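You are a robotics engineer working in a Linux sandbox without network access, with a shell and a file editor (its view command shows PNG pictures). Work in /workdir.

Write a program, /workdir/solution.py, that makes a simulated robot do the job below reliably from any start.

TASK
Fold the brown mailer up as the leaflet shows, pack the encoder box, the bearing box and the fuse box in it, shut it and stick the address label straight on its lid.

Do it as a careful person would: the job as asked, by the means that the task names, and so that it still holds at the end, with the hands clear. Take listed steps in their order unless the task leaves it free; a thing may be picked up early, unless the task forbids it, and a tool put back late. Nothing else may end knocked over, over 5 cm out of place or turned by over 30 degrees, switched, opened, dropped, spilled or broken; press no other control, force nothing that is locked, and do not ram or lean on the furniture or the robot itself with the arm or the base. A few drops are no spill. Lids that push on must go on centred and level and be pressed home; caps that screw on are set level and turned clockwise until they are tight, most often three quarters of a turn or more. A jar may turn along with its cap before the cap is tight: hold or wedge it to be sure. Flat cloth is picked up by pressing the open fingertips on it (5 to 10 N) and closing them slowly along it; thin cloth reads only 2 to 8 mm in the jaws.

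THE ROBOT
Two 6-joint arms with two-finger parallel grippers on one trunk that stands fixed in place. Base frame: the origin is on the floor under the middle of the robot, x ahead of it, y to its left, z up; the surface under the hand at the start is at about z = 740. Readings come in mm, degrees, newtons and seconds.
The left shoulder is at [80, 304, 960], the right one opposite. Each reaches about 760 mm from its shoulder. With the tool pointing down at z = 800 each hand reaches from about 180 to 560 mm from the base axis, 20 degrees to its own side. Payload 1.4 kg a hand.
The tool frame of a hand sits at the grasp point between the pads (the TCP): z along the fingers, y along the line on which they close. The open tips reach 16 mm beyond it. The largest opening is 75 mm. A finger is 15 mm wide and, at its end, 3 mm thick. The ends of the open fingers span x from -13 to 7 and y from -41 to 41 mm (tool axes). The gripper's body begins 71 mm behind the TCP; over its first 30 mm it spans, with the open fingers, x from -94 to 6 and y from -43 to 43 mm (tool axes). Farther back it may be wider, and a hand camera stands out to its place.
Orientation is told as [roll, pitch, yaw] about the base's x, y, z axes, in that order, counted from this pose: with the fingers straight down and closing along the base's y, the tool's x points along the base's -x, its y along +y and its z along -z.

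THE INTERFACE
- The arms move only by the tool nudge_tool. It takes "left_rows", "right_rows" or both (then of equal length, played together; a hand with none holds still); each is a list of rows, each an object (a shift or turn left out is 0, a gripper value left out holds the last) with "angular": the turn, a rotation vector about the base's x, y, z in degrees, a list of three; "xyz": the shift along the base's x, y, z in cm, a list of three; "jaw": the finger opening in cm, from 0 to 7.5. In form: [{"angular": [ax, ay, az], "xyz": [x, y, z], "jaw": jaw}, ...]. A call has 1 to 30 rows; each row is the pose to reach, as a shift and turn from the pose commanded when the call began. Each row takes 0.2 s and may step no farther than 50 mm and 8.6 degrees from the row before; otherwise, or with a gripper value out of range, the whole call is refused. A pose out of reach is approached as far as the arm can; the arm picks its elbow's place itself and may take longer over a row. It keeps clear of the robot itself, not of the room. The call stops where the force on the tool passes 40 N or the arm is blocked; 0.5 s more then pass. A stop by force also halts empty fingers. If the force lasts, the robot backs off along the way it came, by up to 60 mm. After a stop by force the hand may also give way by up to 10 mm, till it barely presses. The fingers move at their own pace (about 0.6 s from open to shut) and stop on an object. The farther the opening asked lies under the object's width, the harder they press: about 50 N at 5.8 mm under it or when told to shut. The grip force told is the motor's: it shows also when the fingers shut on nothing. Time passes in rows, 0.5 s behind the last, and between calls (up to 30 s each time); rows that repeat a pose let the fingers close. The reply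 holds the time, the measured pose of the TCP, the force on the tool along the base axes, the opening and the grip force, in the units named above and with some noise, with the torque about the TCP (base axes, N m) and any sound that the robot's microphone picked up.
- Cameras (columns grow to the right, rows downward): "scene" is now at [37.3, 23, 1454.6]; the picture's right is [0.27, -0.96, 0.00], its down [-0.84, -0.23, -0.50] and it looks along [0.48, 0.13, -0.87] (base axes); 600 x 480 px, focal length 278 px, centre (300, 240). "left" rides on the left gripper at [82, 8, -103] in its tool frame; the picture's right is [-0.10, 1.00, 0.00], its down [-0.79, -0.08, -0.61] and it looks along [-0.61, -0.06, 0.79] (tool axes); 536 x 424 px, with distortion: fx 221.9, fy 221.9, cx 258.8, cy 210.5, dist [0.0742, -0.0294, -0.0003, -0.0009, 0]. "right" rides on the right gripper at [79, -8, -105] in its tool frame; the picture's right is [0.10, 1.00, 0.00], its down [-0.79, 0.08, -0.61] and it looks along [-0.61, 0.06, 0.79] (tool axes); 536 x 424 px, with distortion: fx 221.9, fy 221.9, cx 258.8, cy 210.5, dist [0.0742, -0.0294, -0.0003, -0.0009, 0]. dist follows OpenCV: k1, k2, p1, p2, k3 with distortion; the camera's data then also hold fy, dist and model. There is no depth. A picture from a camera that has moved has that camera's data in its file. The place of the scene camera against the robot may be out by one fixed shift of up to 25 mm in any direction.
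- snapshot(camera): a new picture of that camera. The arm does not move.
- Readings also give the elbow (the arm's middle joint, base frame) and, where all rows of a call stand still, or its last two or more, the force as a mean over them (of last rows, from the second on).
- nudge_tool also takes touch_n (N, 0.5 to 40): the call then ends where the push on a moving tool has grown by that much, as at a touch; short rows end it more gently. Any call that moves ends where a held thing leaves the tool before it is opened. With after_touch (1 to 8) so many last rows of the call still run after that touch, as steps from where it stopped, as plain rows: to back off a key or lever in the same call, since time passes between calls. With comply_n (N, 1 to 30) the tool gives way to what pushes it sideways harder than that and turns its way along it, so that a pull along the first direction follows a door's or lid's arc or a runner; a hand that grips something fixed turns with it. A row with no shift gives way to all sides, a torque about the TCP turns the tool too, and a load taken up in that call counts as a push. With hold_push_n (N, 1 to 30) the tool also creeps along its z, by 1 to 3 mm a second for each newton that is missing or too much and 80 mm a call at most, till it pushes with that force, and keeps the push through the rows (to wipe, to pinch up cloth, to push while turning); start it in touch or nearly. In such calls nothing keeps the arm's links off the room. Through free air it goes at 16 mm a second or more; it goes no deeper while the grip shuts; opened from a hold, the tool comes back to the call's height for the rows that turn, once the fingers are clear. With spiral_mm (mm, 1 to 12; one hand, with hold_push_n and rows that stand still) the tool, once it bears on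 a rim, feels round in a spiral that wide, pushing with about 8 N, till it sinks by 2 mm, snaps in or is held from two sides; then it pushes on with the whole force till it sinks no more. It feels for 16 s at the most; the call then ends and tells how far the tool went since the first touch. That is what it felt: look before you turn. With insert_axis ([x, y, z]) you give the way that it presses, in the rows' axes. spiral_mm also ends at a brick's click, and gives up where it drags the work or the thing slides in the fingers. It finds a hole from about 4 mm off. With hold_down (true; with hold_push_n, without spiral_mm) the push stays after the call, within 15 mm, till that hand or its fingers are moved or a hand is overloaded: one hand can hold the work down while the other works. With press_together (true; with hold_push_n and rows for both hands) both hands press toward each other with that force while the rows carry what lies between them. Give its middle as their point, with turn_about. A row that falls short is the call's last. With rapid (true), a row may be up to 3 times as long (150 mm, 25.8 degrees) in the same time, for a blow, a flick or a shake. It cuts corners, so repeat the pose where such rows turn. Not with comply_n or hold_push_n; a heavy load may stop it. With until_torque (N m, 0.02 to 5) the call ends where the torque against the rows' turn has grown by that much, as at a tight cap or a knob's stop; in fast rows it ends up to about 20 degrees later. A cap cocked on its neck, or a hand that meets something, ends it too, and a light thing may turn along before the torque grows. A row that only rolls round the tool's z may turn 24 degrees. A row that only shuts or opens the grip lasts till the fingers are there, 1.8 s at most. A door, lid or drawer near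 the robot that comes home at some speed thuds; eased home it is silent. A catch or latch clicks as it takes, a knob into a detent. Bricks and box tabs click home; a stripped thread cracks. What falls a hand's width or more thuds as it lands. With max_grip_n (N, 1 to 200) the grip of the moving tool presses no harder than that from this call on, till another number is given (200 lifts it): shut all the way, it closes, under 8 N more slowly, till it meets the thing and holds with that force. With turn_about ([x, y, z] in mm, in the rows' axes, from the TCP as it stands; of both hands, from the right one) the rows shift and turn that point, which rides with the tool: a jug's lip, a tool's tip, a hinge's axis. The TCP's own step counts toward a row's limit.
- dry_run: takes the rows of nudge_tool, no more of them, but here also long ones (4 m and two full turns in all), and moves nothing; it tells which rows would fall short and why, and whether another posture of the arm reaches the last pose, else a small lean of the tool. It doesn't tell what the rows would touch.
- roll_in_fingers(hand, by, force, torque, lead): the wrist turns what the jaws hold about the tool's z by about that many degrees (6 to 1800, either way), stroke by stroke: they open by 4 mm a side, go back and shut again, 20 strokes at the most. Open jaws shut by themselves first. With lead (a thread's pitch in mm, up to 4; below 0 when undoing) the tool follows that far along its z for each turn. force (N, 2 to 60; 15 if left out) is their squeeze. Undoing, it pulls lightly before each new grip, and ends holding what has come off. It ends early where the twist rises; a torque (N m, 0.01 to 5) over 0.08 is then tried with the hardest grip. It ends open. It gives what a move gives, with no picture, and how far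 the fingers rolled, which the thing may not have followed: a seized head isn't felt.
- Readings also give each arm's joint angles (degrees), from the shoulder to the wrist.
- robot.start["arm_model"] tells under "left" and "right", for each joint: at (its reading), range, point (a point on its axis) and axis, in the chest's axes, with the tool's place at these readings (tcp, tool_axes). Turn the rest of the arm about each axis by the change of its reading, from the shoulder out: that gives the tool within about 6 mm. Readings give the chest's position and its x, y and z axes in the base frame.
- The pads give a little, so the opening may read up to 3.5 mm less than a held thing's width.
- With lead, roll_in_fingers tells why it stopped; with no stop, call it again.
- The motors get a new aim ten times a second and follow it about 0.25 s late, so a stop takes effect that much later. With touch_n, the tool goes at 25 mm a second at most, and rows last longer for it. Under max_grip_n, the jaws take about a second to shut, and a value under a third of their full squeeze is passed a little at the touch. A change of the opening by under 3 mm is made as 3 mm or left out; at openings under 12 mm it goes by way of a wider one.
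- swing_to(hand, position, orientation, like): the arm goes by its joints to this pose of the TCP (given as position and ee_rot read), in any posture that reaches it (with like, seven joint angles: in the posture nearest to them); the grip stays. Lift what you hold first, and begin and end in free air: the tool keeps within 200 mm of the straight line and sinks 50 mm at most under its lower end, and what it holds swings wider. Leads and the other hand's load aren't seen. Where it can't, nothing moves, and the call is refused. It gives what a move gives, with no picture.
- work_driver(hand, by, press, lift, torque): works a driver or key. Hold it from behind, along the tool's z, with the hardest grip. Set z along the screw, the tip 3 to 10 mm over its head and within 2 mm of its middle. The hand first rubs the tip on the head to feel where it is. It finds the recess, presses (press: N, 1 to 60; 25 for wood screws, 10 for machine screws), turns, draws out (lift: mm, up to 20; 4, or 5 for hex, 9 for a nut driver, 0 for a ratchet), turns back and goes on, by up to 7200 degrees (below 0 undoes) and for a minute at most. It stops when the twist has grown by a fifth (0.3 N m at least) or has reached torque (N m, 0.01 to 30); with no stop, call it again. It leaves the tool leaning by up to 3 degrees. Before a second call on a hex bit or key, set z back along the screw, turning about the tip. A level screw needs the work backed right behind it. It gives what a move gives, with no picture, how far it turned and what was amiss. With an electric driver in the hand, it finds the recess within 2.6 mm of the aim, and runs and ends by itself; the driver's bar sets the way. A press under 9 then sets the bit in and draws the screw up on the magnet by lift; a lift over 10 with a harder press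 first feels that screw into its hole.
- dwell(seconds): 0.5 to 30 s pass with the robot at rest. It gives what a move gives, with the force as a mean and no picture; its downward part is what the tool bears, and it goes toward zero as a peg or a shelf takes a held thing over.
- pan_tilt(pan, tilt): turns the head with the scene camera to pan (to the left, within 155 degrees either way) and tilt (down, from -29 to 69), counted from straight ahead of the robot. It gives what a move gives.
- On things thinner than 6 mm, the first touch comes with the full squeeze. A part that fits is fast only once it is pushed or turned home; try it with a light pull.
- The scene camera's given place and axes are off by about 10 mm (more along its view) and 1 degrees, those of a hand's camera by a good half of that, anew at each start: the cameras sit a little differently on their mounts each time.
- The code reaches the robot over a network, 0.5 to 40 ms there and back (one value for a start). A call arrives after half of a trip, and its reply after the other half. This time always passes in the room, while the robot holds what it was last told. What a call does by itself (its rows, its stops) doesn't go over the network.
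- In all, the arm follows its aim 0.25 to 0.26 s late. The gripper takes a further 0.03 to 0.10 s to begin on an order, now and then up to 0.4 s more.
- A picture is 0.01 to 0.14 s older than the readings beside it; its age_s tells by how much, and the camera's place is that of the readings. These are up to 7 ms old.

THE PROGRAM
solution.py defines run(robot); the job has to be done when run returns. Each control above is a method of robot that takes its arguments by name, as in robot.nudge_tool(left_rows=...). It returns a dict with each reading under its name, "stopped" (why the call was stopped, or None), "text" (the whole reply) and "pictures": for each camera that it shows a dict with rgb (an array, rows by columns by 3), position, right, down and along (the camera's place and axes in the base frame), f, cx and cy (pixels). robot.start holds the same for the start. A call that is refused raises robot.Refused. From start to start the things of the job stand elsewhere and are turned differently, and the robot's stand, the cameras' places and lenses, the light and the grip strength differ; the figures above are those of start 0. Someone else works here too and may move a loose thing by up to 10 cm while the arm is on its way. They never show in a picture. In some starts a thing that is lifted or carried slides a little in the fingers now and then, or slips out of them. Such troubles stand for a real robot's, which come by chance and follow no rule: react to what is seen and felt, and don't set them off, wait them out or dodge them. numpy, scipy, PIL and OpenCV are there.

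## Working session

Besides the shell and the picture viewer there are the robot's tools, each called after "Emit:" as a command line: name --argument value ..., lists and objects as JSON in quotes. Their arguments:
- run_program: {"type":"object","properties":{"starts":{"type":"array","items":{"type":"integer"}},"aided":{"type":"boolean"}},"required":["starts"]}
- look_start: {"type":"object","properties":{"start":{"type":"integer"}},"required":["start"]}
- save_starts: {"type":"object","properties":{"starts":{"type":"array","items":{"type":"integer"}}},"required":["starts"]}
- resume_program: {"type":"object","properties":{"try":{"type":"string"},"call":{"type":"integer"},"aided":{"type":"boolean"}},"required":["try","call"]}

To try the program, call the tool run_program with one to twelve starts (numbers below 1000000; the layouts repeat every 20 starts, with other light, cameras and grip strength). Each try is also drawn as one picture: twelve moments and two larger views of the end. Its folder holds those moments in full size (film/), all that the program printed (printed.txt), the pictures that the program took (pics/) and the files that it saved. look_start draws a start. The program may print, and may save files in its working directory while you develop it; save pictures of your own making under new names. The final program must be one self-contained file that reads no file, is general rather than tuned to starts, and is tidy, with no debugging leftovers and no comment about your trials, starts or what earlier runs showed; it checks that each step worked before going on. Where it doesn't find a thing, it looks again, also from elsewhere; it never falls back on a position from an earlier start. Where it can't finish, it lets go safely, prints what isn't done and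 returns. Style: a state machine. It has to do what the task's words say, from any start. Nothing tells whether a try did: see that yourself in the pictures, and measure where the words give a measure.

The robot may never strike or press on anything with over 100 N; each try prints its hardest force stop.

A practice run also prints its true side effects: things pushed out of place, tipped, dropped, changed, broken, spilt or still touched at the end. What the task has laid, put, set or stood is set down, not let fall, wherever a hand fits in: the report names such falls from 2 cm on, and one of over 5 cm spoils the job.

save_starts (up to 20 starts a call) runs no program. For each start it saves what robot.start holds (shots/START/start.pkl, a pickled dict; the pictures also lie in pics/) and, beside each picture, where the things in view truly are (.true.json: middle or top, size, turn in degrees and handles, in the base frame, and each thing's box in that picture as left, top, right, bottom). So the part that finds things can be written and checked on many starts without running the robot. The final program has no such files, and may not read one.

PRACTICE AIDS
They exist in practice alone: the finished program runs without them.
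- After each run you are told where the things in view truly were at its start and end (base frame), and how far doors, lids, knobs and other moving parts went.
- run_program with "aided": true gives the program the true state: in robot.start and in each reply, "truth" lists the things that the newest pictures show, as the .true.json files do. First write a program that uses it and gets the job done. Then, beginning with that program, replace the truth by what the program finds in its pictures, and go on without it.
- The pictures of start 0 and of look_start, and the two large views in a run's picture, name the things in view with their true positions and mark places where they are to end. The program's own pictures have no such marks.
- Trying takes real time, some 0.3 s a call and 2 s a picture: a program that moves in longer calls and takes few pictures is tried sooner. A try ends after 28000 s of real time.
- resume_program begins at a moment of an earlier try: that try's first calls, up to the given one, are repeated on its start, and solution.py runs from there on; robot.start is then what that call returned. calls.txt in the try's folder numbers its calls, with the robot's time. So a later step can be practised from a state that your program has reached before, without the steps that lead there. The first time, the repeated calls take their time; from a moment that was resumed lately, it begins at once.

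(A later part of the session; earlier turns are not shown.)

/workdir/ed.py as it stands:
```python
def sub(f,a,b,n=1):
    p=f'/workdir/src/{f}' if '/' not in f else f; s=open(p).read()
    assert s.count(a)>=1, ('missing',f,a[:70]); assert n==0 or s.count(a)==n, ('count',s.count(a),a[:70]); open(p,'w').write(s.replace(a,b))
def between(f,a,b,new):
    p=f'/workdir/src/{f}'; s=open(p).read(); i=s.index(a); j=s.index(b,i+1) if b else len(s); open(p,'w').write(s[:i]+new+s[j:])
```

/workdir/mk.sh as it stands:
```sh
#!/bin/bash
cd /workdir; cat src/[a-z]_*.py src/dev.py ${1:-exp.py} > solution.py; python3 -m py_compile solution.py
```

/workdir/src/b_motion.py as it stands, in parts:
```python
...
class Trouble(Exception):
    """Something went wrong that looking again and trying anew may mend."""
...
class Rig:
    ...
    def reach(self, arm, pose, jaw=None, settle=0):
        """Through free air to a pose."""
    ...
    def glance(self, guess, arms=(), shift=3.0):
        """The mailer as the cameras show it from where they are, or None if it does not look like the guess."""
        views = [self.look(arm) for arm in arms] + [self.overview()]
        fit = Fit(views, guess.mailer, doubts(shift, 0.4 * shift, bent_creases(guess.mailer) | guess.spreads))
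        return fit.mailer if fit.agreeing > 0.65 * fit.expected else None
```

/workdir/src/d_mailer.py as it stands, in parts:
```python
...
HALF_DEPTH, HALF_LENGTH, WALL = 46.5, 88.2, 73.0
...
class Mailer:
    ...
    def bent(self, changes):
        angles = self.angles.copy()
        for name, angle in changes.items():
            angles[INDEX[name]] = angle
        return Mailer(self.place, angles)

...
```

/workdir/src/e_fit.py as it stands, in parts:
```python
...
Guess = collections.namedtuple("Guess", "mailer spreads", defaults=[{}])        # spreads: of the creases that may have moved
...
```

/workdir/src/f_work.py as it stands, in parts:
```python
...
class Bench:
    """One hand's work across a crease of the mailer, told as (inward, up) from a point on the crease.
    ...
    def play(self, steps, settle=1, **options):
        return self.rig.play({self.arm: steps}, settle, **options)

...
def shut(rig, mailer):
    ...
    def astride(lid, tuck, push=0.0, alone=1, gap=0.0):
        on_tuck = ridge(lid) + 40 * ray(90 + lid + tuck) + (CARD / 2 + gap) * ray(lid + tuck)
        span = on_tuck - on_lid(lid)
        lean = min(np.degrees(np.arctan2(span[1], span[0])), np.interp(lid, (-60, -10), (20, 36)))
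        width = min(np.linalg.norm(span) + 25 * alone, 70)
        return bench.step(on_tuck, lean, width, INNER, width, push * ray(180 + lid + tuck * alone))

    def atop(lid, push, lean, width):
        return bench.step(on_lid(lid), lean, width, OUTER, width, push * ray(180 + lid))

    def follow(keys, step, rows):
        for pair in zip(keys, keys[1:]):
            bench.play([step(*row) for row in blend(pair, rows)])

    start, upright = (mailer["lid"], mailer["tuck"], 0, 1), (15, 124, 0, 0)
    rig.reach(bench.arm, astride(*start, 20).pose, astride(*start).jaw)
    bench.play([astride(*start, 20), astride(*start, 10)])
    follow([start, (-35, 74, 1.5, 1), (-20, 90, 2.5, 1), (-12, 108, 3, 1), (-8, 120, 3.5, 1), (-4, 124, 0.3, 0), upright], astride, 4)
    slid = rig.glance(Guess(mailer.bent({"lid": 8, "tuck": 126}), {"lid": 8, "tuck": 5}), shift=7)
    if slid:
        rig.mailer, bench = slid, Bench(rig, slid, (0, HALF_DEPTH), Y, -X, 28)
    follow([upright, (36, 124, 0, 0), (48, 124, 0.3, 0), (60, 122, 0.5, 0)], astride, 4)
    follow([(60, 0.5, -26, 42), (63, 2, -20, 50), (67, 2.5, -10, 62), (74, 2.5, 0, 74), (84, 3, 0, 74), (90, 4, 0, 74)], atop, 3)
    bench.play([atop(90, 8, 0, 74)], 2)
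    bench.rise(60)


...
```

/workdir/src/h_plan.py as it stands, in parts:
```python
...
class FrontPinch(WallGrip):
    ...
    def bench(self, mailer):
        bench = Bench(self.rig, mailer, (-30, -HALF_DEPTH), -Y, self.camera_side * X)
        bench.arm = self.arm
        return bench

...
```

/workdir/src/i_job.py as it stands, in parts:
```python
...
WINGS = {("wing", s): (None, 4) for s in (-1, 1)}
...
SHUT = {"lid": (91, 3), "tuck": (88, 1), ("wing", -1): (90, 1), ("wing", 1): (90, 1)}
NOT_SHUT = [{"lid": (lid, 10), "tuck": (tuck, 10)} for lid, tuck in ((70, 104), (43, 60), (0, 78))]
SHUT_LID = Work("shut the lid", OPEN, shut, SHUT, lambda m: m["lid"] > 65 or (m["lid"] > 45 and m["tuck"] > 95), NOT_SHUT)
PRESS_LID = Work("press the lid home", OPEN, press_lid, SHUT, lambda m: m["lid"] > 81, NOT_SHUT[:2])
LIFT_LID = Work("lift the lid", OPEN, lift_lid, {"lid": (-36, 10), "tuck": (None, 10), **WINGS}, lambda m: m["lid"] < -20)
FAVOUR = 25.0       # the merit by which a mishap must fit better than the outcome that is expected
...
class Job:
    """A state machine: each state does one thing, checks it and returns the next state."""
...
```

```bash
cd /workdir && cat runs/165_start26/log.txt | cut -c1-220; echo; cat runs/164_start26/log.txt | cut -c1-220 | head -60; cat src/h_plan.py
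```

```text
== shut  call 711 t=1196 real=0 M[402.  48. -56.] F=89 B=89 Lid=-55 T=64 Lo=90 Lt=90 Li=89 Lfe=89 Lbe=89 Lw=94 Ro=90 Rt=90 Ri=89 Rfe=89 Rbe=89 Rw=92
 [717] GLANCE True d[   1.6    5.4 -359.9]
   STOP 728 stopped in row 3 (left hand): the force on the tool passed its limit at 40 N (the readings are from after the stop); the commanded pose is now the measured one
 [728] shut: l[10,178,112] e[0,0,0] w70.4  |l 
!! TROUBLE shut a move was cut short (stopped in row 3 (left hand): the force on the tool passed its limit at 40 N (the readings are fro
 [729] free_hands: l[9,198,128] e[11,11,-50] w75.1 F[-22,1,-10] LOW-16  |l 
 [730] reach<watch: l[-168,40,248] e[-5,-7,9] w75.1 LOW-16  |l 
   resync left
   resync right
 [738] SEE 3v 1082/1112 d[-2.5  4.2  0.3] Rw=94/92
== shut  call 738 t=1227 real=38 M[402.  48. -56.] F=89 B=89 Lid=-55 T=64 Lo=90 Lt=90 Li=89 Lfe=89 Lbe=89 Lw=94 Ro=90 Rt=90 Ri=89 Rfe=89 Rbe=89 Rw=92
 [739] reach<approach: l[1,168,145] e[2,-1,-7] w70.0 M[402.  47. -56.] Lid=-54 |l 
 [744] GLANCE True d[  -0.1    4.8 -359.5]
 [755] shut: l[-6,154,141] e[-5,-4,-10] w70.0  |l f-:T2
[ 10.3  57.6  38.7  75.4  54.7 -38.4]
 [764] follow: l[-6,121,151] e[-6,-6,-6] w70.0 M[401.  47. -56.] Lid=-39 T=76 |l f-:T0
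[ 12.3  51.1  50.3  71.8  52.3 -35.7]
 [773] follow: l[-6,99,152] e[-5,-7,-8] w70.0 M[401.  47. -56.] Lid=-29 T=82 |l f-:T0
[ 13.4  48.9  55.1  70.7  50.  -34.4]
 [780] follow: l[-6,61,144] e[-5,-9,-8] w70.0 M[401.  47. -56.] Lid=-9 T=96 |l f-:T0
[ 15.4  45.7  64.9  66.1  46.1 -31.1]
END shut 13 3 t=1272 M[401.  47. -56.] F=89 B=91 Lid=-9 T=96 Lo=90 Lt=90 Li=89 Lfe=89 Lbe=89 Lw=94 Ro=90 Rt=90 Ri=89 Rfe=89 Rbe=89 Rw=92

== shut  call 711 t=1196 real=0 M[402.  48. -56.] F=89 B=89 Lid=-55 T=64 Lo=90 Lt=90 Li=89 Lfe=89 Lbe=89 Lw=94 Ro=90 Rt=90 Ri=89 Rfe=89 Rbe=89 Rw=92
 [718] GLANCE True d[   1.5    5.6 -359.9]
 [720] shut: l[-1,157,150] e[-1,-1,-1] w70.4  |l f-:T2
 [721] follow: l[0,101,159] e[1,-4,-2] w70.4 M[402.  48. -56.] B=90 Lid=-44 T=79 |l f-:T-4@[4,-40,-1]
 [722] follow: l[-2,66,147] e[-2,-3,-5] w70.6 M[402.  48. -56.] Lid=-30 T=106 |l f-:T0
 [723] follow: l[-3,58,130] e[-2,4,-6] w70.6 M[402.  48. -56.] Lid=-29 T=122 |l f-:T-0
 [724] follow: l[-4,57,119] e[-4,8,-9] w64.6 M[402.  48. -56.] Lid=-33 T=135 |l f-:T1
 [725] follow: l[-5,41,129] e[-4,-2,-5] w36.7 M[395.  43. -57.] t5 T=144 |l f+:Lid-0@[8,39,-34] f+:T-7@[1,24,-11]
 [726] follow: l[-5,28,125] e[-3,-1,-1] w36.7 M[391.  39. -57.] t3 Lid=-13 |l f+:Lid-6@[1,31,-29] f+:T-7@[1,27,-22]
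 [727] MID (array([-9.6, -7.5, -0.6]), -2, 126) (array([-11.,  -9.,  -1.]), np.float64(-13.0), np.float64(143.8))
 [728] follow: l[-4,17,113] e[-3,-5,1] w36.9 M[371.  25. -59.] Lid=9 T=146 |l f+:Lid-7@[1,24,-33] f+:T-7@[0,24,-32]
 [729] follow: l[-1,10,100] e[0,-4,0] w36.9 M[371.  25. -59.] Lid=23 T=148 |l f+:Lid-5@[0,22,-39] f+:T-5@[4,22,-40]
 [730] follow: l[0,7,89] e[1,-2,1] w39.4 M[371.  25. -59.] Lid=33 |l f+:Lid-6@[0,24,-44] f+:T-6@[0,24,-43]
 [731] follow: l[1,9,89] e[0,3,1] w50.2 M[366.  23. -58.] Lid=19 T=134 |l f+:Lid-6@[0,29,-52] f+:T-6@[0,29,-51] body:Lid1 body:T2
 [732] follow: l[1,6,90] e[0,8,1] w62.1 M[365.  23. -58.] Lid=12 T=115 |l f+:Lid-5@[2,34,-57] f+:T-5@[2,34,-56] body:Lid-0 body:T-1
 [733] follow: l[0,4,91] e[-2,9,4] w73.6 M[360.  21. -57.] Lid=5 T=91 |l f+:Lid-4 f+:T-0@[6,36,-63] body:Lid-4 body:T-3
 [734] follow: l[1,3,91] e[-1,10,13] w73.6 F[-2,2,17]  |l f+:Lid-4@[4,40,3] f+:T-1@[7,37,-64] body:Lid-4 body:T-3
 [735] follow: l[2,5,91] e[0,13,18] w73.6 F[-1,3,18] M[360.  21. -57.] t1 Lid=8 T=94 |l f-:T2@[-47,-34,-23] f+:Lid-3 body:Lid-4 body:T-4
 [736] shut: l[4,10,90] e[2,18,17] w73.8 F[0,2,19] M[361.  21. -57.] t7 Lid=16 T=96 |l f-:T-10@[-16,-45,-29] body:Lid-4 body:T-4
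 [737] rise: l[9,2,139] e[6,4,6] w73.6 M[355.  18. -57.] Lid=5 T=87 |l f+:Lid-2 f+:T-1@[6,36,-12]
 [738] reach<watch: l[-138,49,237] e[0,3,1] w73.6 M[354.  18. -57.] Lid=-4 T=85 |l 
 [742] SEE 3v 1150/1177 d[0.4 6.1 0.5] 
!! TROUBLE shut failed to shut the lid
 [747] SEE 3v 1172/1201 d[-0.1  5.3  0.8] 
== shut  call 747 t=1243 real=78 M[354.  18. -57.] F=90 B=90 Lid=-4 T=85 Lo=90 Lt=90 Li=89 Lfe=89 Lbe=89 Lw=94 Ro=90 Rt=91 Ri=89 Rfe=89 Rbe=89 Rw=92
 [750] GLANCE True d[  -0.6    4.7 -359.4]
 [752] press<lift_lid: l[-88,-34,72] e[-2,-1,2] w0.0 M[357.  16. -57.]  |l f-:Lo-2 f-:Lt-1 f+:Lo-1 f+:Lt-1
 [754] lift_lid: r[13,117,123] e[1,-6,-5] w0.0 M[357.  16. -57.] B=88 Lid=-52 T=69 |r f-:Lid0 f-:T0 f+:Lid-0
 [755] lift_lid: r[12,19,165] e[0,-2,-1] w0.0 M[357.  16. -57.] Lid=-9 |r f-:T-0@[8,-14,-13]
 [756] lift_lid: r[9,-9,210] e[-3,3,7] w0.0 M[357.  16. -57.] B=89 Lid=-6 T=70 |r 
 [757] let_go<lift_lid: l[-83,-31,106] e[5,3,5] w0.0  |l 
 [762] SEE 3v 1209/1243 d[-1.2  5.2  0.8] Lid=-7/-6 T=71/70 Rw=94/92
!! TROUBLE shut failed to lift the lid
 [767] SEE 3v 1136/1164 d[-1.   5.3  0.8] Rw=94/92
== shut  call 767 t=1274 real=133 M[357.  16. -57.] F=90 B=89 Lid=-6 T=70 Lo=90 Lt=91 Li=89 Lfe=89 Lbe=89 Lw=94 Ro=90 Rt=91 Ri=89 Rfe=89 Rbe=89 Rw=92
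 [770] GLANCE True d[  -0.9    4.6 -359.2]
 [772] press<lift_lid: l[-89,-33,71] e[-3,1,1] w0.0 M[360.  14. -57.]  |l f-:Lo-1 f-:Lt-1 f+:Lo0 f+:Lt-0
 [774] lift_lid: r[13,130,124] e[-2,-2,-3] w0.0 M[365.  16. -55.] t16 B=88 Lid=-30 |r f+:Lid-8@[-1,9,-23] f+:T-11@[-49,10,-41] body:T-22 body:Lw-0
 [775] lift_lid: r[14,8,178] e[0,0,0] w0.0 M[375.  27. -57.] Lid=-8 |r f-:T-2@[6,-7,3]
 [776] lift_lid: r[11,-22,223] e[-3,3,7] w0.0  |r 
 [777] let_go<lift_lid: l[-96,-49,90] e[5,5,4] w0.0  |l 
 [782] SEE 3v 1163/1201 d[-1.8  5.   0.6] Lid=-7/-7 T=70/70 Rw=94/92
!! TROUBLE shut failed to lift the lid
 [787] SEE 3v 1134/1156 d[-2.   5.2  0.4] Rw=94/92
END shut 13 3 t=1312 M[375.  27. -57.] F=90 B=89 Lid=-7 T=70 Lo=90 Lt=91 Li=88 Lfe=89 Lbe=89 Lw=93 Ro=90 Rt=91 Ri=89 Rfe=89 Rbe=89 Rw=92

# ------------------------------------------------------ where to look from

SIGHT = unit([-0.3, 0, 0.95])       # in tool axes, the middle of what a hand's camera sees beyond the fingers
TILTS = np.mgrid[-40:41:8, -40:41:8, -30:31:30].reshape(3, -1).T
HAND = np.vstack(hand_parts(60))


def vantage(rig, arm, target, axes, distance):
    """The free pose nearest to the given tool axes and distance from which a hand's camera sees a point."""
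    tries = [(tilt, far) for tilt in TILTS for far in (-30, 0, 40, 80, 130, 190)]
    tilts, fars = map(np.array, zip(*tries))
    R = Rotation.from_rotvec(tilts, degrees=True).as_matrix() @ axes
    places = target - R @ SIGHT * (distance + fars[:, None]) - R @ arm.mount.p
    cloud = lambda points: places[:, None] + np.einsum("nij,kj->nki", R, points)
    lack = (np.maximum(5 - arm.margin(Pose(places, R)), 0) + np.maximum(15 - trunk_gap(cloud(BULK)), 0)
            + np.maximum(35 - rig.table.clearance(cloud(HAND)).min(1), 0) + np.maximum(TABLE + 75 - places[:, 2], 0))
    cost = 50 * lack + np.linalg.norm(tilts * [1, 1, 0.5], axis=1) + np.abs(fars) / 4
    obstacles, rooms = rig.obstacles(arm), {}
    for i in np.argsort(cost)[:600]:
        rooms[i] = (hand_gap(Pose(places[i], R[i]), 75, obstacles[:, :3]) - obstacles[:, 3]).min() - 10 * lack[i]
        if rooms[i] + 10 * lack[i] > 35:
            break
    best = max(rooms, key=lambda i: min(rooms[i], 35))
    return Pose(places[best], R[best])


def parked(arm):
    return Pose([255, -520 * arm.link.sign, 950], facing(35 * arm.link.sign, 0))


# ------------------------------------------------ where to put the mailer

GRID_STEP = np.array([15, 15, 10])
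PLACES = np.mgrid[215:591:15, -210:271:15, -180:180:10].astype(float)
PLACES_SHAPE, PLACES = PLACES.shape[1:], PLACES.reshape(3, -1).T
HOPELESS, REGRIP = 8000.0, 300.0        # costs are reckoned in millimetres of way


def yielded(step):
    """Roughly the pose that has to be commanded for a step's push."""
    twist = np.cross(step.pose.R @ WRIST_TO_TCP / 1000, step.push) / STIFFNESS[-1]
    return step.pose.nudged(np.r_[2 * step.push + np.cross(twist, step.pose.R @ WRIST_TO_TCP), np.degrees(twist)])


def thinned(poses, mm, deg):
    kept = []
    for pose in poses:
        if not any(np.linalg.norm(pose.p - k.p) < mm and np.trace(pose.R.T @ k.R) > 1 + 2 * cosd(deg) for k in kept):
            kept.append(pose)
    return kept


class Sketch:
    """Stands in for the rig and only notes the steps that some work takes."""

    class Hand:
        def __init__(self, side):
            self.side, self.steps, self.width = side, [], 0.0

    def __init__(self, work, mailer):
        self.left, self.right = self.Hand("left"), self.Hand("right")
        self.first, self.clicks, self.attempt = None, 0, 0
        work(self, mailer)

    go, other = Rig.go, Rig.other

    def reach(self, arm, pose, jaw=None, settle=0):
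        self.first = self.first or (arm.side, pose, jaw)
        self.play({arm: [Step(pose, jaw)]})

    def play(self, paths, settle=0, **options):
        for arm, steps in paths.items():
            for step in steps:
                arm.width = arm.width if step.jaw is None else step.jaw
                arm.steps.append(step)
            arm.pose = arm.goal = steps[-1].pose

    def ignore(self, *what, **how):
        pass

    wait = expect = expect_at = glance = ignore


def placed(places, points):
    """Points of the mailer's frame for each of many places (x, y, yaw)."""
    c, s = cosd(places[:, 2:]), sind(places[:, 2:])
    x, y, z = np.asarray(points, float).T
    return np.stack([places[:, :1] + c * x - s * y, places[:, 1:2] + s * x + c * y, z + 0 * c], -1)


def least(measure, places, points):
    """For each place of the mailer, the least that a measure gives over some points of its frame."""
    parts = np.array_split(places, 1 + len(places) * len(points) // 100000)
    return np.concatenate([measure(placed(part, points)).min(1) for part in parts])


def apart(places, place, mm, deg):
    """How far places lie from one, counted in so many millimetres and degrees."""
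    off = places - place
    return np.hypot(np.linalg.norm(off[..., :2], axis=-1) / mm, wrap(off[..., 2]) / deg)


def at_origin(mailer):
    return Mailer((0, 0, 0), mailer.angles)


def shortfall(value, wanted):
    """Nought where a value is as wanted, one where it is zero, and more below that."""
    return np.maximum(1 - value / wanted, 0) ** 2


def reach_left(arm, poses, places):
    """For each place of the mailer, the degrees that the arm has to spare over some poses in its frame."""
    spare = np.full(len(places), 30.0)
    turns = Rotation.from_euler("z", places[:, 2:], degrees=True).as_matrix()
    for pose in poses:
        live = np.nonzero(spare > 0)[0]
        margin = arm.margin(Pose(placed(places[live], [pose.p])[:, 0], turns[live] @ pose.R))
        spare[live] = np.min([spare[live], margin, 2 + trunk_gap(placed(places[live], pose(BULK))) / 2.5], 0)
    return spare


def shape_cost(table, mailer, places):
    """How badly the mailer suits each place: by coming near other things, the robot or the table's edge."""
    outline = at_origin(mailer).locate(CORNERS, CORNER_PANEL)
    off_stand = lambda points: np.minimum(np.maximum(points[..., 0] - 150, TABLE + 50 - points[..., 2]), points[..., 0] - 50)
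    room = least(lambda points: np.minimum(table.clearance(points), off_stand(points)), places, outline)
    support = least(table.support, places, [outline.mean(0), np.zeros(3)])
    return 1500 * (shortfall(room, 30) + shortfall(support - 30, 45))


def work_cost(rig, work, mailer, places):
    """How badly each place suits some work: for the arms' reach, the hands' room and the table's support."""
    sketch, cost = Sketch(work, at_origin(mailer)), np.zeros(len(places))
    for arm, steps in ((rig.left, sketch.left.steps), (rig.right, sketch.right.steps)):
        if steps:
            spare = reach_left(arm, thinned([yielded(step) for step in steps] + [step.pose for step in steps], 14, 6), places)
            cost += np.where(spare > 0, 1500 * shortfall(spare, 7), HOPELESS)
            live = places[cost < HOPELESS]
            cloud = np.vstack([pose(HAND) for pose in thinned([step.pose for step in steps], 30, 15)])
            room = least(rig.table.clearance, live, cloud)
            pressed = [step.pose(TIP) for step in steps if step.push[2] < -2 and step.pose(TIP)[2] < TABLE + 10] + [np.zeros(3)]
            support = least(rig.table.support, live, pressed[::3] + pressed[-1:])
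            cost[cost < HOPELESS] += 1500 * (shortfall(room, 20) + shortfall(support, 25))
    return cost


# ---------------------------------------------------- getting it there

class Drag:
    """Slides the flat blank under the closed fingers of both hands."""

    SPOTS = np.mgrid[-230:231:20, -110:271:20, 0:1].reshape(3, -1).T.astype(float)
    FORCE = 7.0

    def __init__(self, rig):
        self.rig = rig

    def works(self, places):
        return np.ones(len(places), bool)

    def spots(self, mailer):
        """Points well inside the panels that lie flat, and clear of those that don't."""
        flat = np.nonzero(mailer.axes[:, 2, 2] > cosd(4))[0]
        depth = cv2.distanceTransform(np.isin(PANEL_MAP, flat).astype(np.uint8), cv2.DIST_L2, 5) / 2
        spots = self.SPOTS[depth[tuple(((self.SPOTS[:, 1::-1] + 300) * 2).astype(int).T)] > 15]
        standing = at_origin(mailer).skin()
        standing = standing[standing[:, 2] > TABLE + 40]
        return spots[cdist(spots[:, :2], standing[:, :2]).min(1, initial=999) > 70] + Z * (TABLE + CARD)

    def tools(self, arm, tips):
        """The tool's poses over some points: with the tips plumb under the wrist if it can reach, or else they dig in."""
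        out = (tips - arm.link.root) * [1, 1, 0]
        back = np.interp(np.linalg.norm(out, axis=-1, keepdims=True), (235, 290, 480, 520, 620), (2, 8, 8, 13, 36))
        R = Rotation.from_rotvec((np.cross(unit(out), Z) * back).reshape(-1, 3), degrees=True).as_matrix()
        R = R.reshape(*tips.shape, 3) @ turn(X * 10 * arm.link.sign) @ FINGERS_DOWN
        return Pose(tips - R @ TIP, R)

    def choose(self, mailer, places):
        """For each hand the spot that suits a way best, or None."""
        spots, table, merits = self.spots(mailer), self.rig.table, []
        tracks = placed(places, spots)
        for arm in self.rig.arms.values():
            tools = self.tools(arm, tracks)
            cloud = lambda points: tools.p[..., None, :] + np.einsum("...ij,kj->...ki", tools.R, points)
            spare = [table.support(tracks) / 3 - 4, trunk_gap(cloud(BULK)) / 3, table.clearance(cloud(HAND)).min(-1) / 3 - 2]
            spare += [arm.margin(Pose(tools.p + Z * up, tools.R)) - 2 for up in (-15, 60)]
            merits.append(np.min(spare, (0, 1)).clip(None, 10))
        dx, dy = np.moveaxis(tracks[:, :, None, :2] - tracks[:, None, :, :2], -1, 0)
        apart = np.maximum(dy - 120, np.minimum(np.abs(dx) - 215, dy + 20)).min(0)
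        merit = np.minimum(np.minimum(merits[0][:, None], merits[1]), apart / 8) + np.minimum(apart, 160) / 1000
        pair = np.unravel_index(merit.argmax(), merit.shape)
        if merit[pair] > 1:
            return dict(zip(self.rig.arms.values(), spots[list(pair)]))

    def stroke(self, arm, track):
        """Steps along a piece of track, at the height at which the fingers feel the card."""
        felt = Z * (arm.pose.p[2] - track[0].p[2] - 1)
        return [Step(b.shifted(felt), push=self.FORCE * (0.55 * (b.p - a.p) / (np.linalg.norm(b.p - a.p) + 1) - Z))
                for a, b in zip(track, track[1:])]

    def slide(self, mailer, places):
        """Goes as much of the way as one setting of the fingers allows; returns the place reached, or None."""
        places = places[:1 + np.nonzero(np.abs(places[:, 2] - places[0, 2]) <= 62)[0].max()]
        while not (spots := self.choose(mailer, places)):
            if len(places) <= 2:
                return None
            places = places[:max(2, len(places) * 3 // 4)]
        rig, down = self.rig, -Z * self.FORCE
        tracks = {arm: [self.tools(arm, tip) for tip in placed(places, [spot])[:, 0]] for arm, spot in spots.items()}
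        for arm, track in tracks.items():
            rig.reach(arm, track[0].shifted(35 * Z), 0)
        rig.play({arm: line(arm.goal, track[0].shifted(12 * Z)) + line(track[0].shifted(12 * Z), track[0], mm=6)
                  + [Step(track[0], push=down)] for arm, track in tracks.items()}, 1)
        for first in range(0, len(places) - 1, 5):
            rig.play({arm: self.stroke(arm, track[first:first + 6]) for arm, track in tracks.items()})
        rig.play({arm: [Step(arm.pose, push=down)] * 2 + [Step(arm.pose)] + line(arm.pose, arm.pose.shifted(Z * 60))
                  for arm in tracks})
        return places[-1]


class WallGrip:
    """Slides the mailer by an upright wall."""

    def __init__(self, rig, arm, pose):
        self.rig, self.arm, self.pose, self.entry = rig, arm, pose, pose.shifted(50 * Z)

    def works(self, places):
        pose = self.pose.shifted(Z * (TABLE + CARD))
        good = reach_left(self.arm, [pose.shifted(-10 * Z), self.entry.shifted(Z * (TABLE + CARD))], places) > 5
        good[good] = least(self.rig.table.clearance, places[good], pose(HAND)) > 15
        return good

    def take(self, mailer):
        take_wall(self.rig, self.arm, mailer.pose * self.pose)

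    def leave(self, mailer):
        leave_wall(self.rig, self.arm)

    def slide(self, mailer, places):
        self.take(mailer)
        self.rig.play({self.arm: [Step(Mailer(place).pose * self.pose, push=-2 * Z) for place in places[1:]]}, 1)
        self.rig.expect(self.arm, 0.3, 14)
        self.leave(Mailer(places[-1], mailer.angles))
        return places[-1]


class FrontPinch(WallGrip):
    """Slides the mailer by its leaning front wall, which stands upright meanwhile."""

    def __init__(self, rig, arm, camera_side):
        self.rig, self.arm, self.camera_side = rig, arm, camera_side
        bench, down = self.bench(Mailer((0, 0, 0))), -Z * (TABLE + CARD)
        self.pose, self.entry = bench.hand(ray(90) * 33, 0).shifted(down), bench.hand(ray(50) * 38, 10).shifted(down + 60 * Z)

    def bench(self, mailer):
        bench = Bench(self.rig, mailer, (-30, -HALF_DEPTH), -Y, self.camera_side * X)
        bench.arm = self.arm
        return bench

    def take(self, mailer):
        bench, angle = self.bench(mailer), mailer[FRONT]
        at = lambda angle, lean, width: bench.step(ray(angle) * 38, lean, jaw=width)
        bench.enter(at(angle, 10, 60), drop=60, jaw=60)
        bench.play([at(*row) for row in blend([(angle, 10, 60), (80, 10, 8), (80, 10, 0)], 4)], 2)
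        bench.play([Step(at(a, 90 - a, 0).pose.shifted(-5 * Z), push=-3 * Z) for a in (83, 87, 90)])

    def leave(self, mailer):
        bench = self.bench(mailer)
        rows = blend([(90, 0, 0), (90, 0, 15), (80, 25, 15), (50, 70, 15)], 3)      # the wall's spring sets the mailer back
        bench.play([bench.step(ray(a) * 33 - (short, 0), 0, jaw=width) for a, width, short in rows])
        bench.rise(70)


def grips_for(rig, mailer):
    """The ways in which the hands can move the mailer in its present shape."""
    locked = [s for s in (-1, 1) if mailer.locked(s)]
    both = [(arm, s) for arm in rig.arms.values() for s in (-1, 1)]
    if mailer["lid"] > 70 or (mailer["lid"] > -20 and mailer["tuck"] > 45):
        return []
    if len(locked) == 2 and mailer[FRONT] > 70:
        return [WallGrip(rig, arm, front_grip(s)) for arm, s in both]
    if locked:
        return [WallGrip(rig, arm, wall_grip(side, s)) for arm, s in both for side in locked]
    return [FrontPinch(rig, arm, s) for arm, s in both] if mailer[FRONT] > 32 else [Drag(rig)]


@functools.cache
def neighbours():
    """The pairs of neighbouring PLACES and the way between them."""
    index, pairs = np.arange(len(PLACES), dtype=np.int32).reshape(PLACES_SHAPE), []
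    for offset in np.array(list(np.ndindex(3, 3, 3))[:13]) - 1:
        a, b = index.ravel(), np.roll(index, offset, (0, 1, 2)).ravel()
        near = (np.abs(PLACES[a, :2] - PLACES[b, :2]) <= GRID_STEP[:2]).all(1)
        pairs.append((a[near], b[near], np.full(near.sum(), np.linalg.norm(offset * [15, 15, 25]))))
    return [np.concatenate(column) for column in zip(*pairs)]


def way_to(rig, mailer, goal_cost):
    """The cheapest way to a good place: its whole cost, the first grip and the places along which that leads."""
    grips, count, edges = grips_for(rig, mailer), len(PLACES), []
    if not grips:
        return np.inf, None, None
    a, b, length = neighbours()
    risk = shape_cost(rig.table, mailer, PLACES)
    for layer, grip in enumerate(grips, 1):
        good = grip.works(PLACES)
        both, nodes = good[a] & good[b], np.nonzero(good)[0].astype(np.int32)
        edges.append((a[both] + layer * count, b[both] + layer * count, (length * (1 + (risk[a] + risk[b]) / 300))[both]))
        edges.append((nodes, nodes + layer * count, np.full(len(nodes), REGRIP / 2)))
    rows, columns, weights = map(np.concatenate, zip(*edges))
    start = apart(PLACES, mailer.place, *GRID_STEP[1:]).argmin()
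    graph = coo_matrix((weights, (rows, columns)), shape=(count * (len(grips) + 1),) * 2)
    far, before, _ = dijkstra(graph, False, start + count * np.arange(1, len(grips) + 1), True, min_only=True)
    total = far[:count] + goal_cost + risk + REGRIP / 2
    if np.isinf(total.min()):
        return np.inf, None, None
    path = [total.argmin()]
    while before[path[0]] >= 0:
        path.insert(0, before[path[0]])
    held = np.array(path[:[node < count for node in path].index(True)])
    places = np.vstack([mailer.place, PLACES[held[len(held) > 1:] % count]])
    places[:, 2] = np.unwrap(places[:, 2], period=360)
    for _ in range(3):
        places[1:-1] = (places[:-2] + 2 * places[1:-1] + places[2:]) / 4
    return total.min(), grips[held[0] // count - 1], np.vstack([places[0], blend(places, 2)])
```

```bash
cd /workdir && cat > /tmp/p.py <<'E'
from ed import *
between('f_work.py','    start, upright = (mailer["lid"], mailer["tuck"], 0, 1)','    follow([upright, (36','''    raising = [(-35, 74, 1.5, 1), (-20, 90, 2.5, 1), (-12, 108, 3, 1), (-8, 120, 3.5, 1), (-4, 124, 0.3, 0), (15, 124, 0, 0)]
    start = mailer["lid"], mailer["tuck"], 0, 1
    *raising, upright = np.maximum(raising, np.add(start, (5, 2, 0, -1)))
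    rig.reach(bench.arm, astride(*start, 20).pose, astride(*start).jaw)
    bench.play([astride(*start, 20), astride(*start, 10)])
    follow([start, *raising, upright], astride, 4)
    slid = rig.glance(Guess(mailer.bent({"lid": 8, "tuck": 126}), {"lid": 8, "tuck": 5}), shift=7)
    if slid and slid["lid"] < 3 and not rig.attempt:
        raise Trouble("the lid lags behind the fingers")
    if slid:
        rig.mailer, bench = slid, Bench(rig, slid, (0, HALF_DEPTH), Y, -X, 28)
''')
sub('i_job.py','((70, 104), (43, 60), (0, 78))','((70, 104), (43, 60), (0, 78), (-35, 80))')
sub('i_job.py','{"lid": (-36, 10), "tuck": (None, 10), **WINGS}, lambda m: m["lid"] < -20)','{"lid": (-5, 14), "tuck": (70, 10), **WINGS}, lambda m: m["lid"] < 15)')
E
cat ed.py; python3 /tmp/p.py 2>&1 || PYTHONPATH=. python3 /tmp/p.py; sed -n '/^def shut/,/^def press_lid/p' src/f_work.py; cat src/e_fit.py | sed -n 1,110p
```

```text
def sub(f,a,b,n=1):
    p=f'/workdir/src/{f}' if '/' not in f else f; s=open(p).read()
    assert s.count(a)>=1, ('missing',f,a[:70]); assert n==0 or s.count(a)==n, ('count',s.count(a),a[:70]); open(p,'w').write(s.replace(a,b))
def between(f,a,b,new):
    p=f'/workdir/src/{f}'; s=open(p).read(); i=s.index(a); j=s.index(b,i+1) if b else len(s); open(p,'w').write(s[:i]+new+s[j:])
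def shut(rig, mailer):
    """Closes the lid with the fingers astride it and the tuck flap, which they keep bent till it is behind the front wall."""
    bench = Bench(rig, mailer, (0, HALF_DEPTH), Y, -X, 28)
    ridge = lambda lid: np.array([0, WALL]) + (TUCK_HINGE - LID_HINGE) * ray(90 + lid)
    on_lid = lambda lid: ridge(lid) - 36 * ray(90 + lid) + CARD / 2 * ray(lid)

    def astride(lid, tuck, push=0.0, alone=1, gap=0.0):
        on_tuck = ridge(lid) + 40 * ray(90 + lid + tuck) + (CARD / 2 + gap) * ray(lid + tuck)
        span = on_tuck - on_lid(lid)
        lean = min(np.degrees(np.arctan2(span[1], span[0])), np.interp(lid, (-60, -10), (20, 36)))
        width = min(np.linalg.norm(span) + 25 * alone, 70)
        return bench.step(on_tuck, lean, width, INNER, width, push * ray(180 + lid + tuck * alone))

    def atop(lid, push, lean, width):
        return bench.step(on_lid(lid), lean, width, OUTER, width, push * ray(180 + lid))

    def follow(keys, step, rows):
        for pair in zip(keys, keys[1:]):
            bench.play([step(*row) for row in blend(pair, rows)])

    raising = [(-35, 74, 1.5, 1), (-20, 90, 2.5, 1), (-12, 108, 3, 1), (-8, 120, 3.5, 1), (-4, 124, 0.3, 0), (15, 124, 0, 0)]
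    start = mailer["lid"], mailer["tuck"], 0, 1
    *raising, upright = np.maximum(raising, np.add(start, (5, 2, 0, -1)))
    rig.reach(bench.arm, astride(*start, 20).pose, astride(*start).jaw)
    bench.play([astride(*start, 20), astride(*start, 10)])
    follow([start, *raising, upright], astride, 4)
    slid = rig.glance(Guess(mailer.bent({"lid": 8, "tuck": 126}), {"lid": 8, "tuck": 5}), shift=7)
    if slid and slid["lid"] < 3 and not rig.attempt:
        raise Trouble("the lid lags behind the fingers")
    if slid:
        rig.mailer, bench = slid, Bench(rig, slid, (0, HALF_DEPTH), Y, -X, 28)
    follow([upright, (36, 124, 0, 0), (48, 124, 0.3, 0), (60, 122, 0.5, 0)], astride, 4)
    follow([(60, 0.5, -26, 42), (63, 2, -20, 50), (67, 2.5, -10, 62), (74, 2.5, 0, 74), (84, 3, 0, 74), (90, 4, 0, 74)], atop, 3)
    bench.play([atop(90, 8, 0, 74)], 2)
    bench.rise(60)


def press_lid(rig, mailer):


# ------------------------------------------------- fitting it to the pictures

PIXEL_NOISE = 2.0       # of one border point, allowing for the errors that its neighbours share


Guess = collections.namedtuple("Guess", "mailer spreads", defaults=[{}])        # spreads: of the creases that may have moved


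def doubts(shift=0.0, yaw=0.0, angles=()):
    """The spread of the mailer's place and of the named creases' angles."""
    doubt = np.r_[shift, shift, yaw, np.zeros(len(PANELS))]
    for name in angles:
        doubt[3 + INDEX[name]] = angles[name]
    return doubt


def bent_creases(mailer):
    """The spreads of the creases that are bent and have been left alone; those of a locked side cannot move."""
    fast = lambda name: name[0] in ("outer", "top", "inner", "ear") and mailer.locked(name[1])
    return {panel.name: 0.8 for panel, angle in zip(PANELS, mailer.angles) if angle and not fast(panel.name)}


def slopes(function, x, step=0.05):
    value = function(x)
    return value, np.column_stack([(function(x + step * way) - value) / step for way in np.eye(len(x))])


def robust_step(misses, J, x, spread, scale):
    """The change of x that best removes the misses, outliers aside, and the information it rests on."""
    change = np.zeros(len(x))
    for _ in range(6):
        weight = 1 / (1 + ((misses + J @ change) / scale) ** 2)
        information = J.T @ (J * weight[:, None])
        change = -np.linalg.solve(information + np.diag(spread ** -2.0), J.T @ (misses * weight) + x / spread ** 2)
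    return change, information


class Fit:
    """Lays the mailer onto some views, each unknown held near its guess by its spread."""

    def __init__(self, views, guess, doubt):
        self.given, self.guess, self.free = views, guess, np.nonzero(doubt)[0]
        self.spread = np.concatenate([doubt[self.free]] + [view.doubt for view in views])
        self.x, self.votes = np.zeros(len(self.spread)), [view.card() for view in views]
        self.search()
        for reach in (9, 6, 4, 3):
            self.refine(reach)
        self.mailer, self.views = self.state(self.x)
        self.merit = self.score(self.x)

    def state(self, x):
        change = np.zeros(3 + len(PANELS))
        change[self.free] = x[:len(self.free)]
        nudges = x[len(self.free):].reshape(-1, 6)
        return self.guess.changed(change), [v.at(v.pose.nudged(six)) for v, six in zip(self.given, nudges)]

    def score(self, x):
        """How much card the silhouettes hold, less a charge for straying from the guess."""
        mailer, views = self.state(x)
        held = sum(vote[mailer.silhouette(view)].sum() for vote, view in zip(self.votes, views))
        return held - 5 * ((x / self.spread) ** 2).sum()

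    def search(self):
        """Tries the doubtful unknowns one by one for the best score."""
        best = self.score(self.x)
        for share in (0.8, 0.4, 0.2, 0.1):
            for i in np.nonzero(self.spread * share > 0.7)[0]:
                tries = [self.x + np.eye(len(self.x))[i] * self.spread[i] * share * k for k in (-3, -2, -1, 1, 2, 3)]
                scores = [self.score(x) for x in tries]
                if max(scores) > best:
                    best, self.x = max(scores), tries[int(np.argmax(scores))]

    def refine(self, reach):
        mailer, views = self.state(self.x)
        expected = [Contour(view, mailer) for view in views]
        self.expected = sum(len(c.index) for c in expected) + 1
        self.contours = [c.match(view, reach) for c, view in zip(expected, views)]

        def misses(x):
            mailer, views = self.state(x)
            return np.concatenate([c.misses(v, mailer) * c.weight for c, v in zip(self.contours, views)]) / PIXEL_NOISE

        value, J = slopes(misses, self.x)
        change, self.information = robust_step(value, J, self.x, self.spread, reach / 4 / PIXEL_NOISE)
        self.x = self.x + change
        leeway = np.maximum(np.concatenate([c.scale for c in self.contours]), 1)
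        self.agreeing = int((np.abs(value + J @ change) * PIXEL_NOISE < leeway).sum())


# --------------------------------------------------------------- calibration

FINGER_CORNERS = np.array([[5.1, -39.6, 16], [5.1, 39.6, 16]])      # the open fingers' points as their camera sees them


def find_fingertip(view, near):
    """The pixel of a dark finger's point near an expected pixel, or NaN."""
    x0, y0 = np.round(near).astype(int) - [30, 35]
    patch = cv2.resize(view.light[y0:y0 + 75, x0:x0 + 60], None, fx=4, fy=4, interpolation=cv2.INTER_CUBIC)
    dark, bright = np.percentile(patch[-40:], 15), np.percentile(patch[:60], 50)
    labels = cv2.connectedComponents((patch < (dark + bright) / 2).astype(np.uint8))[1]
    roots = labels[-1][labels[-1] > 0]
    if bright > 1.8 * dark and len(roots):
        ys, xs = np.nonzero(labels == np.bincount(roots).argmax())
        top = ys.min()
        if top >= 4 and np.ptp(xs[ys < top + 30]) <= 70:
            return (np.array([xs[ys < top + 8].mean(), top - 0.5]) + 0.5) / 4 - 0.5 + [x0, y0]
    return np.full(2, np.nan)
```

```bash
cd /workdir && sed -i 's/slid\["lid"\] < 3 and not rig.attempt:/slid["lid"] < 3 and rig.attempt < 2:/' src/f_work.py && cat > e1.py <<'E'
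Job.MOST_TRIES=3; DEV['stop']='peel'
Job.bring=lambda *a,**k:None
E
./mk.sh e1.py
```

```text
(no output)
```

Emit:
resume_program --try "162_start26" --call 711 --aided true

```text
start 26: the program ran to its end; ended at 1304 s after 73 calls; force stops 0; side effects: none; picture: runs/166_start26/film.png
truly, at the start (base frame, mm): brown mailer middle [438.0, -82.0, 741.0], turned 167.0 degrees; encoder box middle [616.0, 113.0, 748.0], turned -177.0 degrees; brown mailer inside top [437.0, -86.0, 743.0], turned 167.0 degrees; bearing box middle [374.0, 143.0, 748.0], turned -168.0 degrees; fuse box middle [271.0, 299.0, 748.0], turned 92.0 degrees; address label middle [411.0, -498.0, 815.0], turned -108.0 degrees; brown mailer right back ear middle [317.0, -138.0, 741.0], turned to 0.0 degrees (shut 90.0, open 0.0); brown mailer right outer wall middle [316.0, -54.0, 741.0], turned to -0.0 degrees (shut 90.0, open 0.0); brown mailer right wall top middle [278.0, -45.0, 741.0], turned to -0.0 degrees (shut 90.0, open 0.0); brown mailer right lid wing middle [301.0, -218.0, 741.0], turned to 0.0 degrees (shut 90.0, open 0.0); brown mailer right inner wall middle [240.0, -36.0, 741.0], turned to -0.0 degrees (shut 90.0, open 0.0); brown mailer back wall middle [420.0, -163.0, 741.0], turned to -0.0 degrees (shut 90.0, open 0.0); brown mailer lid middle [401.0, -242.0, 741.0], turned to -0.0 degrees (shut 90.0, open 0.0); brown mailer right front ear middle [354.0, 21.0, 741.0], turned to -0.0 degrees (shut 90.0, open 0.0); brown mailer front wall middle [457.0, -2.0, 741.0], turned to -0.0 degrees (shut 90.0, open 0.0); brown mailer tuck flap middle [384.0, -318.0, 741.0], turned to -0.0 degrees (shut 90.0, open 0.0)
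truly, at the end (base frame, mm): brown mailer middle [600.0, 179.0, 741.0], turned -49.0 degrees; encoder box middle [581.0, 173.0, 751.0], turned 131.0 degrees; brown mailer inside top [603.0, 182.0, 743.0], turned -49.0 degrees; bearing box middle [580.0, 171.0, 767.0], turned 131.0 degrees; fuse box middle [582.0, 168.0, 783.0], turned -49.0 degrees; address label middle [411.0, -498.0, 815.0], turned -108.0 degrees; label feeder middle [456.0, -512.0, 777.0], turned -108.0 degrees; brown mailer left wall top middle [543.0, 243.0, 814.0], turned to 90.7 degrees (shut 90.0, open 0.0); brown mailer left lid wing middle [593.0, 274.0, 864.0], turned to 93.3 degrees (shut 90.0, open 0.0); brown mailer left outer wall middle [541.0, 246.0, 778.0], turned to 89.6 degrees (shut 90.0, open 0.0); brown mailer left inner wall middle [546.0, 240.0, 779.0], turned to 88.7 degrees (shut 90.0, open 0.0)
truly, parts that move: brown mailer right back ear turns from 90 (shut) to 0 (open) degrees: 0 at the start, 0 to 89.4 on the way, 89.4 at the end; brown mailer right outer wall turns from 90 (shut) to 0 (open) degrees: -0 at the start, -0 to 89.6 on the way, 89.6 at the end; brown mailer right wall top turns from 90 (shut) to 0 (open) degrees: -0 at the start, -0 to 90.9 on the way, 90.9 at the end; brown mailer right lid wing turns from 90 (shut) to 0 (open) degrees: 0 at the start, 0 to 92.4 on the way, 91.7 at the end; brown mailer right inner wall turns from 90 (shut) to 0 (open) degrees: -0 at the start, -0 to 89.2 on the way, 88.6 at the end; brown mailer back wall turns from 90 (shut) to 0 (open) degrees: -0 at the start, -0 to 90.9 on the way, 90 at the end; brown mailer lid turns from 90 (shut) to 0 (open) degrees: -0 at the start, -55.1 to -0 on the way, -43.3 at the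 end; brown mailer right front ear turns from 90 (shut) to 0 (open) degrees: -0 at the start, -0 to 89.4 on the way, 89.4 at the end
restored /workdir/runs/165_start26/ck_711_shut.pkl 0.0
shut: the lid lags behind the fingers
shut: the mailer has been moved
shut: the mailer has been moved
Gave up in the state 'shut'. Not done: shut the lid, stick the label on.
END shut 13 3 t=1304 M[600. 179. -49.] F=89 B=90 Lid=-43 T=80 Lo=90 Lt=91 Li=89 Lfe=89 Lbe=89 Lw=93 Ro=90 Rt=91 Ri=89 Rfe=89 Rbe=89 Rw=92
```

```bash
cd /workdir && cat runs/166_start26/log.txt | cut -c1-220
```

```text
== shut  call 711 t=1196 real=0 M[402.  48. -56.] F=89 B=89 Lid=-55 T=64 Lo=90 Lt=90 Li=89 Lfe=89 Lbe=89 Lw=94 Ro=90 Rt=90 Ri=89 Rfe=89 Rbe=89 Rw=92
 [718] GLANCE True d[   1.4    5.3 -359.9]
 [720] shut: l[-2,156,148] e[-2,-2,-3] w70.4  |l f-:T1
 [721] follow: l[0,101,159] e[0,-4,-2] w70.4 M[402.  48. -56.] B=90 Lid=-44 T=77 |l f-:T-5@[3,-39,-2]
 [722] follow: l[-2,66,146] e[-1,-3,-6] w70.6 M[402.  48. -56.] Lid=-31 T=107 |l f-:T0
 [723] follow: l[-2,58,131] e[-2,5,-6] w70.6 M[402.  48. -56.] Lid=-27 T=121 |l f-:T1
 [724] follow: l[-3,57,121] e[-3,8,-7] w64.6 M[402.  48. -56.] T=134 |l f-:T1
 [725] follow: l[-3,45,129] e[-3,-2,-5] w38.9 M[391.  42. -57.] t3 Lid=-31 T=140 |l f+:Lid-6@[0,31,-28] f+:T-9@[-2,27,-21]
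 [726] follow: l[-3,32,123] e[-3,-2,-3] w38.9 M[386.  38. -57.] Lid=-9 |l f+:Lid-3@[2,21,-31] f+:T-3@[2,21,-30]
 [727] MID (array([-12.9,  -7. ,  -0.6]), -3, 126) (array([-16., -10.,  -1.]), np.float64(-9.4), np.float64(139.9))
!! TROUBLE shut the lid lags behind the fingers
 [728] free_hands: l[-4,-54,179] e[-3,0,-11] w59.9 M[436.  89. -58.] t41 B=89 Lid=-50 T=120 |l 
 [729] reach<watch: l[-3,-70,254] e[-8,-1,-5] w59.8 M[391. 208. -64.] t47 Lid=-48 T=121 |l 
== shut  call 736 t=1230 real=60 M[390. 209. -64.] t47 F=89 B=89 Lid=-48 T=121 Lo=90 Lt=90 Li=89 Lfe=89 Lbe=89 Lw=94 Ro=90 Rt=90 Ri=89 Rfe=89 Rbe=89 Rw=92
 [737] reach<park: r[594,-480,190] e[0,-4,-1] w33.8 M[390. 209. -64.] t47  |r 
 [738] reach<approach: l[24,-72,151] e[25,29,-2] w69.8 M[602. 195. -48.]  |l 
 [743] GLANCE False d[-198.6 -141.7 -367.9]
 [744] reach<watch: l[-165,-210,264] e[2,1,5] w69.8 M[602. 195. -48.] Lid=-42 T=80 |l 
 [748] SEE 3v 761/801 d[-3.9  6.2  1.1] Lid=-55/-42! T=64/80! Rw=94/92
!! TROUBLE shut the mailer has been moved
== shut  call 756 t=1259 real=101 M[602. 195. -48.] F=89 B=89 Lid=-42 T=80 Lo=90 Lt=90 Li=89 Lfe=89 Lbe=89 Lw=93 Ro=90 Rt=91 Ri=89 Rfe=89 Rbe=89 Rw=92
   ROUTE left penalty [0] ends [  20. -728.]
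 [758] reach<approach: l[-88,80,81] e[-79,-103,-72] w70.0 LOW-150 M[599. 179. -48.] B=90 Lid=-55 T=90 |l f-:Lw-9@[-46,-42,-34]
 [763] GLANCE False d[  -1.9   22.2 -357.9]
 [764] reach<watch: l[-168,45,254] e[-1,1,7] w69.8 LOW-150 M[600. 179. -49.] Lid=-43 T=80 |l 
 [771] SEE 3v 775/870 d[-3.7  6.4  1.1] B=93/90 Lid=-54/-43! T=64/80! Rw=94/92
!! TROUBLE shut the mailer has been moved
 [782] SEE 3v 945/994 d[-3.8  6.7  1. ] Lid=-41/-43 Rw=94/92
END shut 13 3 t=1304 M[600. 179. -49.] F=89 B=90 Lid=-43 T=80 Lo=90 Lt=91 Li=89 Lfe=89 Lbe=89 Lw=93 Ro=90 Rt=91 Ri=89 Rfe=89 Rbe=89 Rw=92
```

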